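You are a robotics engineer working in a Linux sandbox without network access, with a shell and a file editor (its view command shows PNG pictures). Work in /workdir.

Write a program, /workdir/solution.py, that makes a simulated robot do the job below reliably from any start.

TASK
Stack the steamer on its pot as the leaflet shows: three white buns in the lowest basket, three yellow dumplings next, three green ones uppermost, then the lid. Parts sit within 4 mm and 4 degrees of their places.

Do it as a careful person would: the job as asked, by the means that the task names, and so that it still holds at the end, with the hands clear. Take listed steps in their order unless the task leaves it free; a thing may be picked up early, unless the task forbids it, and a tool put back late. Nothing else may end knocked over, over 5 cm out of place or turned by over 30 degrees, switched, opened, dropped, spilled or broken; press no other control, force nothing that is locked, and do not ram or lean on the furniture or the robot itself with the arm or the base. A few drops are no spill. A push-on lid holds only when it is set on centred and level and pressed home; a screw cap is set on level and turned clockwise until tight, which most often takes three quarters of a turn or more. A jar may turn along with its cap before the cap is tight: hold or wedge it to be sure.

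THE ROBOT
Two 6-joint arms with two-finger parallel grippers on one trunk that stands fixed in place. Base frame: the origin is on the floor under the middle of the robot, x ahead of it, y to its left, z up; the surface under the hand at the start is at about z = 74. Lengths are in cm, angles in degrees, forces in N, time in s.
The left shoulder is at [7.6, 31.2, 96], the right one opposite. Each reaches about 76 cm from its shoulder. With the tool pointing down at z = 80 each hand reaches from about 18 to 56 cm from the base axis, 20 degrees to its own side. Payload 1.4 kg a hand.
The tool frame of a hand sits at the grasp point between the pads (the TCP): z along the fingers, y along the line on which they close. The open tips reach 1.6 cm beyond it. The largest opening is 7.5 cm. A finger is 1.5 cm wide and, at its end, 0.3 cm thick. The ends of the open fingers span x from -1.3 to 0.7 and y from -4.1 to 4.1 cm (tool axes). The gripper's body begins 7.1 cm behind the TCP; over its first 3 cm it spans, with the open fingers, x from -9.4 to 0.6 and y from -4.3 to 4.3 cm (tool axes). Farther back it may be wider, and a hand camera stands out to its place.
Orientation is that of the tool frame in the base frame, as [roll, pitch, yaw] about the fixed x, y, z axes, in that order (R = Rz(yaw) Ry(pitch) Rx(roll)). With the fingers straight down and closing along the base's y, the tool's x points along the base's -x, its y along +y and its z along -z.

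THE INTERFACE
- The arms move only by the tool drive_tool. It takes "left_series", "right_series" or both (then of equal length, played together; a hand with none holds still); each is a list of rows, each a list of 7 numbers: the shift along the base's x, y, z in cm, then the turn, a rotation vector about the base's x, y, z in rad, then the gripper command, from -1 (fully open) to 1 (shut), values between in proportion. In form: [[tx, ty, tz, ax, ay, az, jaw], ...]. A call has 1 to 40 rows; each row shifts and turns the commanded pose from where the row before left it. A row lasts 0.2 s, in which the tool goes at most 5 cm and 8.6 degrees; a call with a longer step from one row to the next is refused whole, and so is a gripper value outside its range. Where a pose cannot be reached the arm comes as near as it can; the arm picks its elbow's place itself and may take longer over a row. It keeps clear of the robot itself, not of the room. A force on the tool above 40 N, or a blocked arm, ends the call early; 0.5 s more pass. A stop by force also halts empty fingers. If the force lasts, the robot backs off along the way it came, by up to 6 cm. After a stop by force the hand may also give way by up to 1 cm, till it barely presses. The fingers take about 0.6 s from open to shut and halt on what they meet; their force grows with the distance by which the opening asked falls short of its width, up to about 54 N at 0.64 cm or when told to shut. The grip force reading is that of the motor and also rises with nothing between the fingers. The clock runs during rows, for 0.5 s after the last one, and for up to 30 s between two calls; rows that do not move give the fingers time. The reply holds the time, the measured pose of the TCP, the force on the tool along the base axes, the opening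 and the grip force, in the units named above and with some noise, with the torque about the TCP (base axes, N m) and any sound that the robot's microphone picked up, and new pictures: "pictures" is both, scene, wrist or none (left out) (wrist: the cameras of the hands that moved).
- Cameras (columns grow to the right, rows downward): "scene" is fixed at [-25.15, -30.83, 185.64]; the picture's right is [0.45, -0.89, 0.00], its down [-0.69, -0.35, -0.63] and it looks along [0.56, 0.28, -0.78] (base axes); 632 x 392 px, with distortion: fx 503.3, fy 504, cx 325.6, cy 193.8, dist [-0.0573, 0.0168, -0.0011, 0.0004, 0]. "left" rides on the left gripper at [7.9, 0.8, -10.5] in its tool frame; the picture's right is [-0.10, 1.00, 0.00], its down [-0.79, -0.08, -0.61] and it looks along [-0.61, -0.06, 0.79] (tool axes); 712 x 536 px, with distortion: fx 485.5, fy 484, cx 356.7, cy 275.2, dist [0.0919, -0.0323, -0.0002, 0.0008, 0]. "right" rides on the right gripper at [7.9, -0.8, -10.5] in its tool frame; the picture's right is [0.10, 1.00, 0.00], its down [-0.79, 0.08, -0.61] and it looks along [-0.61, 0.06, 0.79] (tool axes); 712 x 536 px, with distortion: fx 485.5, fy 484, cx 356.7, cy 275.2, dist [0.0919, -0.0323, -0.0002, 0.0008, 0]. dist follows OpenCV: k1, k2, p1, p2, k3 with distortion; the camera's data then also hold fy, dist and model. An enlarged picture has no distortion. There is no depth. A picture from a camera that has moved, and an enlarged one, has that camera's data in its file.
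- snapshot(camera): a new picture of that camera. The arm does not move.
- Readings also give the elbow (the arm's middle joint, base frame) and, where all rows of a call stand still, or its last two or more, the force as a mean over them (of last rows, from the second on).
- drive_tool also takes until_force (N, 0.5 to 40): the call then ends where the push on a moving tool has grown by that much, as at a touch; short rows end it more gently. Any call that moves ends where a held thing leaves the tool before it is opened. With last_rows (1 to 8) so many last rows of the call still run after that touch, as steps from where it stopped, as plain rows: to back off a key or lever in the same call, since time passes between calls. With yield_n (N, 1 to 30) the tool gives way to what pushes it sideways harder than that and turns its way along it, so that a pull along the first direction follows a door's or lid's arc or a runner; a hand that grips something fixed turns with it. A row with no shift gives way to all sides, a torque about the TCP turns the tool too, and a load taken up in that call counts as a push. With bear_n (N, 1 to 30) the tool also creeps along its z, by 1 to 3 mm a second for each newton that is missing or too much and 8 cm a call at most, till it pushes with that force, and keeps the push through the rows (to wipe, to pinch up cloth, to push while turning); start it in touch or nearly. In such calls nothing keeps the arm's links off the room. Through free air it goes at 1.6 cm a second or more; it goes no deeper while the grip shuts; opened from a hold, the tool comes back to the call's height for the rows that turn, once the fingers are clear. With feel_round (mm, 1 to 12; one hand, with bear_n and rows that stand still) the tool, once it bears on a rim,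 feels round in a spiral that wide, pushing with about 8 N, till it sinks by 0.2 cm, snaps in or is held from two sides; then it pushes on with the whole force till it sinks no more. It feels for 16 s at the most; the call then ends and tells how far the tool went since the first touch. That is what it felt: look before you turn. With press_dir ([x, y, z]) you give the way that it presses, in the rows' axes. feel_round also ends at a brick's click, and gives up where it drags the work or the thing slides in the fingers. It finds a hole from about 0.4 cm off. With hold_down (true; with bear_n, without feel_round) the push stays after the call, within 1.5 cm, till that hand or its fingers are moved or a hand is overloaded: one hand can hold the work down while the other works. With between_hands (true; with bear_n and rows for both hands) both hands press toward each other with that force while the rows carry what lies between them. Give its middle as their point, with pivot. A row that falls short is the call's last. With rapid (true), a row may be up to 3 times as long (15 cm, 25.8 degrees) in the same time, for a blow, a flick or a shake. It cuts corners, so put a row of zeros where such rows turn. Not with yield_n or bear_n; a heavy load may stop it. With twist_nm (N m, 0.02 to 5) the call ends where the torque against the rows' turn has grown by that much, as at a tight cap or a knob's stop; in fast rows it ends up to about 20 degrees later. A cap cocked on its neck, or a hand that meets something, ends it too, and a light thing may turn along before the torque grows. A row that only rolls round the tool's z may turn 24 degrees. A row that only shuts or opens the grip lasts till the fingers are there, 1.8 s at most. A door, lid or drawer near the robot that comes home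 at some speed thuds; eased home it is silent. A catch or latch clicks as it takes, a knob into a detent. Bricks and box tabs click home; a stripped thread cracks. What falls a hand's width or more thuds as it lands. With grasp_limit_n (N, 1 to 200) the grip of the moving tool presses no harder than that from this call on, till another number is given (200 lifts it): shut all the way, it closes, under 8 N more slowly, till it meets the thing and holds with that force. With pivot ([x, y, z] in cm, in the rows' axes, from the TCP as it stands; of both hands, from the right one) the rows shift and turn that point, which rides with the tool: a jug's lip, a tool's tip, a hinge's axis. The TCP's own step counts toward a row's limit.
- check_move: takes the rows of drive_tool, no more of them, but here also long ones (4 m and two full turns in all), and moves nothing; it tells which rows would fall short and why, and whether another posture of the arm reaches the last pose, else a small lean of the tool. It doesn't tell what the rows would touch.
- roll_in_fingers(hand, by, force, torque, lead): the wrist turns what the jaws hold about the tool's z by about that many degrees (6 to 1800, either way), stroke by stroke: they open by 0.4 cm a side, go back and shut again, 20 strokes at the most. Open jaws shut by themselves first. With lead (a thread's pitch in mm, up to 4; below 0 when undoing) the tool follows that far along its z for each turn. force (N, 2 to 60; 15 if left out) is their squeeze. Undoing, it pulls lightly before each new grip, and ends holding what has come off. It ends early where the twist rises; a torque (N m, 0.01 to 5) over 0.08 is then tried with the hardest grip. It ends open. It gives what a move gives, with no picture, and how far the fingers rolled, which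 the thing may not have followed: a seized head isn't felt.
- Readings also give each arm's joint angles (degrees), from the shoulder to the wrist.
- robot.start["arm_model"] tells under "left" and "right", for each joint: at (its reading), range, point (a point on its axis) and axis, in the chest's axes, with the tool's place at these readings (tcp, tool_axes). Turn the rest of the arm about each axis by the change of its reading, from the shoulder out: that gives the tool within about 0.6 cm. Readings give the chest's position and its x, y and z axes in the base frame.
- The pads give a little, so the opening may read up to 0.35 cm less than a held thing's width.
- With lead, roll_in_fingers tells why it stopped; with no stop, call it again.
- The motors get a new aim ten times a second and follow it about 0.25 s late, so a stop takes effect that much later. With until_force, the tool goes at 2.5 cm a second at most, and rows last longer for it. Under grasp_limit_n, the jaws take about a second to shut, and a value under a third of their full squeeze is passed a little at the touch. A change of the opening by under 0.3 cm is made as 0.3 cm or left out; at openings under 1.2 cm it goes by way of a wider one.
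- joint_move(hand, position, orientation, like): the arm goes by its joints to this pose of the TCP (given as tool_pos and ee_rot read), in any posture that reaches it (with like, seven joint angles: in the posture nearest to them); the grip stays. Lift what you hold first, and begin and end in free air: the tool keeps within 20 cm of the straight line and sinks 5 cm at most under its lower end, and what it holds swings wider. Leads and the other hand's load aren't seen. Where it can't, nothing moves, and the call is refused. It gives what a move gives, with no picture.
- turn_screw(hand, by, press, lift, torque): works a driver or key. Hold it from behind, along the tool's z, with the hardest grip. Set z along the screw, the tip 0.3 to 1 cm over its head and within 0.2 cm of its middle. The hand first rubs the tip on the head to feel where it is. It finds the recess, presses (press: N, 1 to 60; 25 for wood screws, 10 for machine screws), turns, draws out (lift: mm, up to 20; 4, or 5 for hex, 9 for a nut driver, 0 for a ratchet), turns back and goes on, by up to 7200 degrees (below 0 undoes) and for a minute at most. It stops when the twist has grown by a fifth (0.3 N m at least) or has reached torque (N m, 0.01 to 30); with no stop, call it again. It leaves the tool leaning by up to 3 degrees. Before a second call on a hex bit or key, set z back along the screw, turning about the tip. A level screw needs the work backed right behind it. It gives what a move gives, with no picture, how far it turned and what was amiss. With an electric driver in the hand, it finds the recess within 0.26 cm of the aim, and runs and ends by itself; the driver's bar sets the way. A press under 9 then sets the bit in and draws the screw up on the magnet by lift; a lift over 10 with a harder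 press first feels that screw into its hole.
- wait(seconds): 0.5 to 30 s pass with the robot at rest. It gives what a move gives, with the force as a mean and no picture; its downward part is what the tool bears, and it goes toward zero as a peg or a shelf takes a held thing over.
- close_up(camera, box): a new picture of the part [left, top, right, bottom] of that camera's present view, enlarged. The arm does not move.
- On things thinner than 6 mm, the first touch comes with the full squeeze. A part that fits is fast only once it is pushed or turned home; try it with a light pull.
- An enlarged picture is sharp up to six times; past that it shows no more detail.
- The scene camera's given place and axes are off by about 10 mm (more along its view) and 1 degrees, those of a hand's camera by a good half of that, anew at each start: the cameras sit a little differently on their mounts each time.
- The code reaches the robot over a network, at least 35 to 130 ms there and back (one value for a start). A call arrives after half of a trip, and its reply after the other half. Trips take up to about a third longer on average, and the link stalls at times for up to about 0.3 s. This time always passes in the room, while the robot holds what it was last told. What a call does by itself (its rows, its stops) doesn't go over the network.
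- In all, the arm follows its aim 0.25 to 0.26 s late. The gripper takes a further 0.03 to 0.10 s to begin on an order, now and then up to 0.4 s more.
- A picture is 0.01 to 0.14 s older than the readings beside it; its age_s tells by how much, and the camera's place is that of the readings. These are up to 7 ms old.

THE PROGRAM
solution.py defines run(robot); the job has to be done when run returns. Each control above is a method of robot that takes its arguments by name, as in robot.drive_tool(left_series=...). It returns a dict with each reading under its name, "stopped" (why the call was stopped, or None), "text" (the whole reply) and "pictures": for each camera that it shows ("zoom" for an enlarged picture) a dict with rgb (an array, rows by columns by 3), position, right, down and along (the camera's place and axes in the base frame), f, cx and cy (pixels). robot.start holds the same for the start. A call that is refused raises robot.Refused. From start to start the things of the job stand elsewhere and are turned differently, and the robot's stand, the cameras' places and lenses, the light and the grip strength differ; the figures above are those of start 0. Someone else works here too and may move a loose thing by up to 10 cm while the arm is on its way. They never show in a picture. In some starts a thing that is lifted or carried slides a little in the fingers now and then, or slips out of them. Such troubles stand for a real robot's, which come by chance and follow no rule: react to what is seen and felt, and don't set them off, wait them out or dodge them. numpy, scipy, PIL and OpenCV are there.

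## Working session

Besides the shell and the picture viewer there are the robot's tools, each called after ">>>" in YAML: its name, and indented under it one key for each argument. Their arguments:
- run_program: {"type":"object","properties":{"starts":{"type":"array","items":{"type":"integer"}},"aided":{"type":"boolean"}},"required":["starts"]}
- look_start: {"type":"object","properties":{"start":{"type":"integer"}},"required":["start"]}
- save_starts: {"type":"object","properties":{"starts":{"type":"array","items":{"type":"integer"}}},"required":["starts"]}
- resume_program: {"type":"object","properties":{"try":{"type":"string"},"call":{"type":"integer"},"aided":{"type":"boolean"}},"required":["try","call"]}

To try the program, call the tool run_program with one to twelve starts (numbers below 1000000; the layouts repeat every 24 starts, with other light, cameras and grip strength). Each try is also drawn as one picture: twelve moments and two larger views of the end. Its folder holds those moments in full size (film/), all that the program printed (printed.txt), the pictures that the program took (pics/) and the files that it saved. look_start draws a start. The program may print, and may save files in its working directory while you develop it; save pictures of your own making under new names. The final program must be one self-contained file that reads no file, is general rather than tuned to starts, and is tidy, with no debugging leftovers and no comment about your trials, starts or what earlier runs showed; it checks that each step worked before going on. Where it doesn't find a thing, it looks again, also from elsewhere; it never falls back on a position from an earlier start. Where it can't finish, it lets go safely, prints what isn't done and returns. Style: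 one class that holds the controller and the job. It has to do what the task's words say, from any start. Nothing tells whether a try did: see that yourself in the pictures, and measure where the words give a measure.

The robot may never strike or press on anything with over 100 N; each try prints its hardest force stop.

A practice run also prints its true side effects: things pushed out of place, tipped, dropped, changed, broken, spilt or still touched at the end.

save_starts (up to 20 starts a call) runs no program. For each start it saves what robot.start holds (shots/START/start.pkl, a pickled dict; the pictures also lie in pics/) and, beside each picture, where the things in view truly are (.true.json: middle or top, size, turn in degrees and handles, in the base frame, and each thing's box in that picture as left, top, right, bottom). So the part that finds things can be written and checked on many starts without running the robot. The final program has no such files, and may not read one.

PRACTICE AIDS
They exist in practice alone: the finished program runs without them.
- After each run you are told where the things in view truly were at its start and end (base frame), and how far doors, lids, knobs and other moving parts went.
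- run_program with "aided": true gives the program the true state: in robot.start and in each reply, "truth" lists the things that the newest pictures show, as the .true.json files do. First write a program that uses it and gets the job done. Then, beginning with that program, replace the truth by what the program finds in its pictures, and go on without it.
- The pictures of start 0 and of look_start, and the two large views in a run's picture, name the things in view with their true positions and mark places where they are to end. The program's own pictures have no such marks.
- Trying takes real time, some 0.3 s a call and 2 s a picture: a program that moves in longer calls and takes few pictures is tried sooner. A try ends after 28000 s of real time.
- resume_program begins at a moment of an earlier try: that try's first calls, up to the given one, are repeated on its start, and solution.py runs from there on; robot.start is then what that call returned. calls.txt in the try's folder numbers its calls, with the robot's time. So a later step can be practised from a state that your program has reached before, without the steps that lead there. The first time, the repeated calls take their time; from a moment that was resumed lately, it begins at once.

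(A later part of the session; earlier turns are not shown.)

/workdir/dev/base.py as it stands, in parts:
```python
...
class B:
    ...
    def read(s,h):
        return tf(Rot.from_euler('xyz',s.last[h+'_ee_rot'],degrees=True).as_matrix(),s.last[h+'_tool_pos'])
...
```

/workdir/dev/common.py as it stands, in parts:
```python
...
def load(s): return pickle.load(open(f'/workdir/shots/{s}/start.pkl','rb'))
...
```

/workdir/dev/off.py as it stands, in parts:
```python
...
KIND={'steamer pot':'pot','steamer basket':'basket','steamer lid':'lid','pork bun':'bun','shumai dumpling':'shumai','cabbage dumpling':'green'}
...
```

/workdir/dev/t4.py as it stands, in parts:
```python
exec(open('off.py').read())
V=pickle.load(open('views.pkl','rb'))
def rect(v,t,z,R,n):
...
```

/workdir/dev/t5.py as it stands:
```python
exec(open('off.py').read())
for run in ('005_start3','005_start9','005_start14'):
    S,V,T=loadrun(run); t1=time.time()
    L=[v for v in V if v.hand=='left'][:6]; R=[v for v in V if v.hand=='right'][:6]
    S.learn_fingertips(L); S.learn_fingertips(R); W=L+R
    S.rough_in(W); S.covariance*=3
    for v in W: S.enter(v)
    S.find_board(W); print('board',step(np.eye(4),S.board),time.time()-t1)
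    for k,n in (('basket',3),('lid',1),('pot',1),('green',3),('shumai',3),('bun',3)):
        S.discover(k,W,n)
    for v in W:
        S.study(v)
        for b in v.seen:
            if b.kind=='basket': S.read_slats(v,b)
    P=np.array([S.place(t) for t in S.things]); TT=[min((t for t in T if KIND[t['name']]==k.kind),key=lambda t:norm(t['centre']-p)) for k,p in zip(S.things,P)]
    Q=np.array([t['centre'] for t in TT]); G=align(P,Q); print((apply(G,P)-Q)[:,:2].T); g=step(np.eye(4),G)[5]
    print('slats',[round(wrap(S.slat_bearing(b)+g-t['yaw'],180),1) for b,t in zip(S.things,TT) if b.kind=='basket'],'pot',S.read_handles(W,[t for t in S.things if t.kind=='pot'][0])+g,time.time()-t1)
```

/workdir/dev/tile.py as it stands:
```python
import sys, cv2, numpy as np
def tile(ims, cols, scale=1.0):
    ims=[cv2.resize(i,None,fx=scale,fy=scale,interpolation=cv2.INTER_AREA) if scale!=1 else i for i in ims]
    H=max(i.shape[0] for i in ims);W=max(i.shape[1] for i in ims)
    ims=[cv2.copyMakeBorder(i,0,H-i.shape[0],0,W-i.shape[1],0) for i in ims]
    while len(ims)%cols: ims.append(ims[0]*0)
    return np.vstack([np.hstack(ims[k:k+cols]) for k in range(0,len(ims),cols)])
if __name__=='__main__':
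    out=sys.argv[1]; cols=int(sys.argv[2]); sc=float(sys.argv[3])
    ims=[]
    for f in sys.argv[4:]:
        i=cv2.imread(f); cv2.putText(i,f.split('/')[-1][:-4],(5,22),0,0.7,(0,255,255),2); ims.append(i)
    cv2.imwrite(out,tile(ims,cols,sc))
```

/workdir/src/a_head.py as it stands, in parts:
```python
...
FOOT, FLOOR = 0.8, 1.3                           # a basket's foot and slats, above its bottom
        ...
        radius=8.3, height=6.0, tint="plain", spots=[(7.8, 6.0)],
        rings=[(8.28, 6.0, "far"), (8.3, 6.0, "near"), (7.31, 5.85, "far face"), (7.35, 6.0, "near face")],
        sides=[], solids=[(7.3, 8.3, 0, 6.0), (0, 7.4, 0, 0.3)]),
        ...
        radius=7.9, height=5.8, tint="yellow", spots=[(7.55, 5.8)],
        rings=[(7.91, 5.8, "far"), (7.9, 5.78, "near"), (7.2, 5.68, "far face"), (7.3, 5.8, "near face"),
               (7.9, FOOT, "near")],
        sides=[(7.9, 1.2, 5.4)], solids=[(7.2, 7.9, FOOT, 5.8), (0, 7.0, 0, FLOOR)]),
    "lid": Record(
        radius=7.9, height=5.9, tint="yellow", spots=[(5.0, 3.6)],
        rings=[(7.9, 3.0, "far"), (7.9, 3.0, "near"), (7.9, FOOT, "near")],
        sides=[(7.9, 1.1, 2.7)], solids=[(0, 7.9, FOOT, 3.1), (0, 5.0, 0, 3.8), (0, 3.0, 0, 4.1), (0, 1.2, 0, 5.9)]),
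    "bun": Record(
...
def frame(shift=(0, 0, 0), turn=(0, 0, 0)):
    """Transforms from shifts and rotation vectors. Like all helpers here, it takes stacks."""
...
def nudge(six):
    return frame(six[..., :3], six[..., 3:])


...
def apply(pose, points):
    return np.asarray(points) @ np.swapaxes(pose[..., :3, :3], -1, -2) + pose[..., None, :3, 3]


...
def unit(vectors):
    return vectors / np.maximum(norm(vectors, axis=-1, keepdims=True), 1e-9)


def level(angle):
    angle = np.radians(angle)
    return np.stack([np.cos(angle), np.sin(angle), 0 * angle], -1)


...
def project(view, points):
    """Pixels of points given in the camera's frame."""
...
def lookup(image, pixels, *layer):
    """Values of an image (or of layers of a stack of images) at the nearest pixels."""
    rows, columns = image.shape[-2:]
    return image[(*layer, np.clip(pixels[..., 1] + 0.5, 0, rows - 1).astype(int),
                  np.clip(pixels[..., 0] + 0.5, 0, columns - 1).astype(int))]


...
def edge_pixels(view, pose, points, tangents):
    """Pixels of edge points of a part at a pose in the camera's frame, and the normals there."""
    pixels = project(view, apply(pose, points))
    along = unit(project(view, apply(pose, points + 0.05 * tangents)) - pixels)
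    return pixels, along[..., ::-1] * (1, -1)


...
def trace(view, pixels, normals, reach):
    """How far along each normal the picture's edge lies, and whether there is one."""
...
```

```bash
cd /workdir/dev; cat > t7.py <<'EOF'
exec(open('off.py').read())
V=pickle.load(open('views.pkl','rb'))
names=[(k,i) for k in('pot','basket','lid') for i in range(len(SHAPES[k].rings))]
G=np.array([SHAPES[k].rings[i][:2] for k,i in names]); G0=G.copy(); n=G.size
out=level(np.arange(0,360,4.))
for it in range(6):
    H=np.diag(np.tile([1/.3**2,1/.3**2],len(names))); g=H@(G0-G).ravel()
    for j,(k,i) in enumerate(names):
        if (k,i) in(('basket',1),): H[2*j+1,2*j+1]+=1e6; g[2*j+1]+=1e6*(5.78-G[j,1])
    tot=[]
    for v in V:
        A=[];B=[];r=[];cnt=0
        for t in v.T:
            k=KIND[t['name']]
            if k in LAYERS: continue
            pose=inv(v.pose)@frame([*t['centre'][:2],74]); eye=inv(pose)[:3,3]
            if not 8<pose[2,3]<55: continue
            m=0
            for j,(kk,i) in enumerate(names):
                if kk!=k: continue
                half=SHAPES[k].rings[i][2]; P=out*G[j,0]+UP*G[j,1]; s=unit(eye-P)
                keep=((s*out).sum(1)*(1 if 'near' in half else -1)>.02)&((s[:,2]>.25)|('face' not in half))
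                px,nr=edge_pixels(v,pose,P,np.cross(UP,out)); keep&=lookup(v.clear,px)>0
                if keep.sum()<3: continue
                P,px,nr,o=P[keep],px[keep],nr[keep],out[keep]; off,f=trace(v,px,nr,2.5 if it>1 else 3.5)
                d=lambda X,T=pose:((project(v,apply(T,X))-px)*nr).sum(-1)/.001
                a=d(P,nudge(.001*np.eye(6))@pose).T; b=np.zeros((len(P),n)); b[:,2*j]=d(P+.001*o); b[:,2*j+1]=d(P+.001*UP)
                A.append(a[f]);B.append(b[f]);r.append(off[f]); m+=f.sum()
            cnt+=m>50
        if cnt<2: continue
        A,B,r=np.vstack(A),np.vstack(B),np.concatenate(r); x=np.zeros(6)
        for _ in range(5):
            w=1/(1+((r-A@x)/.6)**2); N=A.T@(A*w[:,None])+np.eye(6); x=np.linalg.solve(N,A.T@(w*r))
        tot.append(np.median(abs(r-A@x))); C=B.T@(A*w[:,None])
        H+=B.T@(B*w[:,None])-C@np.linalg.solve(N,C.T); g+=B.T@(w*(r-A@x)); v.pose=v.pose@inv(nudge(x))
    G=G+np.linalg.solve(H,g).reshape(-1,2); print(it,len(tot),np.mean(tot))
for (k,i),a,b in zip(names,G,G0): print(k,SHAPES[k].rings[i][2],b,a.round(3).tolist())
EOF
python t7.py
```

```text
0 92 0.3381298417302151
1 97 0.20560501374008813
2 97 0.15743087277880996
3 97 0.1449952470186252
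4 96 0.14115148089923527
5 96 0.13842363129628785
pot far [8.28 6.  ] [8.274, 5.992]
pot near [8.3 6. ] [8.295, 5.995]
pot far face [7.31 5.85] [7.346, 5.815]
pot near face [7.35 6.  ] [7.423, 5.959]
basket far [7.91 5.8 ] [7.996, 5.801]
basket near [7.9  5.78] [7.972, 5.78]
basket far face [7.2  5.68] [7.283, 5.668]
basket near face [7.3 5.8] [7.306, 5.734]
basket near [7.9 0.8] [7.969, 0.754]
lid far [7.9 3. ] [8.008, 2.916]
lid near [7.9 3. ] [7.981, 2.983]
lid near [7.9 0.8] [7.985, 0.787]
```

```bash
cd /workdir/src; python - <<'EOF'
s=open('a_head.py').read()
s=s.replace('rings=[(8.28, 6.0, "far"), (8.3, 6.0, "near"), (7.31, 5.85, "far face"), (7.35, 6.0, "near face")]','rings=[(8.27, 6.0, "far"), (8.3, 6.0, "near"), (7.35, 5.82, "far face"), (7.42, 5.96, "near face")]')
s=s.replace('''rings=[(7.91, 5.8, "far"), (7.9, 5.78, "near"), (7.2, 5.68, "far face"), (7.3, 5.8, "near face"),
               (7.9, FOOT, "near")],
        sides=[(7.9, 1.2, 5.4)]''','''rings=[(8.0, 5.8, "far"), (7.97, 5.78, "near"), (7.28, 5.67, "far face"), (7.31, 5.74, "near face"),
               (7.97, 0.77, "near")],
        sides=[(7.95, 1.2, 5.5)]''')
s=s.replace('''rings=[(7.9, 3.0, "far"), (7.9, 3.0, "near"), (7.9, FOOT, "near")],
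        sides=[(7.9, 1.1, 2.7)]''','''rings=[(8.0, 2.93, "far"), (7.98, 2.98, "near"), (7.98, 0.79, "near")],
        sides=[(7.97, 1.1, 2.8)]''')
open('a_head.py','w').write(s)
EOF
cd ../dev; python t5.py | grep -v discover
```

```text
board [51.  15.5 75.2  0.   0.  45. ] 0.5119373798370361
[[ 0.05  0.05 -0.02  0.06 -0.01 -0.05 -0.12 -0.08 -0.06 -0.03  0.02  0.08  0.01  0.09]
 [-0.01 -0.05  0.07 -0.14  0.01 -0.07 -0.09 -0.04  0.02 -0.04  0.07  0.14  0.08  0.06]]
slats [np.float64(0.1), np.float64(0.1), np.float64(0.8)] pot 44.87884092952538 12.510951042175293
board [49.5 16.5 75.2  0.   0.  46.5] 0.5412969589233398
[[ 0.01  0.07  0.02  0.15 -0.01 -0.04 -0.01  0.   -0.01 -0.02 -0.1   0.   -0.01 -0.07]
 [ 0.06 -0.05 -0.02 -0.01 -0.   -0.07  0.04 -0.08  0.    0.04  0.08 -0.   -0.    0.01]]
slats [np.float64(-0.2), np.float64(-0.4), np.float64(-1.8)] pot 44.522200954999015 12.77013635635376
board [50.  16.5 75.2  0.   0.  48. ] 0.516387939453125
[[ 0.01  0.06  0.03  0.02  0.03 -0.17 -0.14 -0.06 -0.06 -0.07  0.02  0.15  0.15  0.03]
 [-0.    0.   -0.02 -0.06 -0.   -0.21 -0.14 -0.02  0.04 -0.03  0.15  0.11  0.1   0.08]]
slats [np.float64(0.5), np.float64(-0.4), np.float64(-1.2)] pot 44.63271837066397 12.464057922363281
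```

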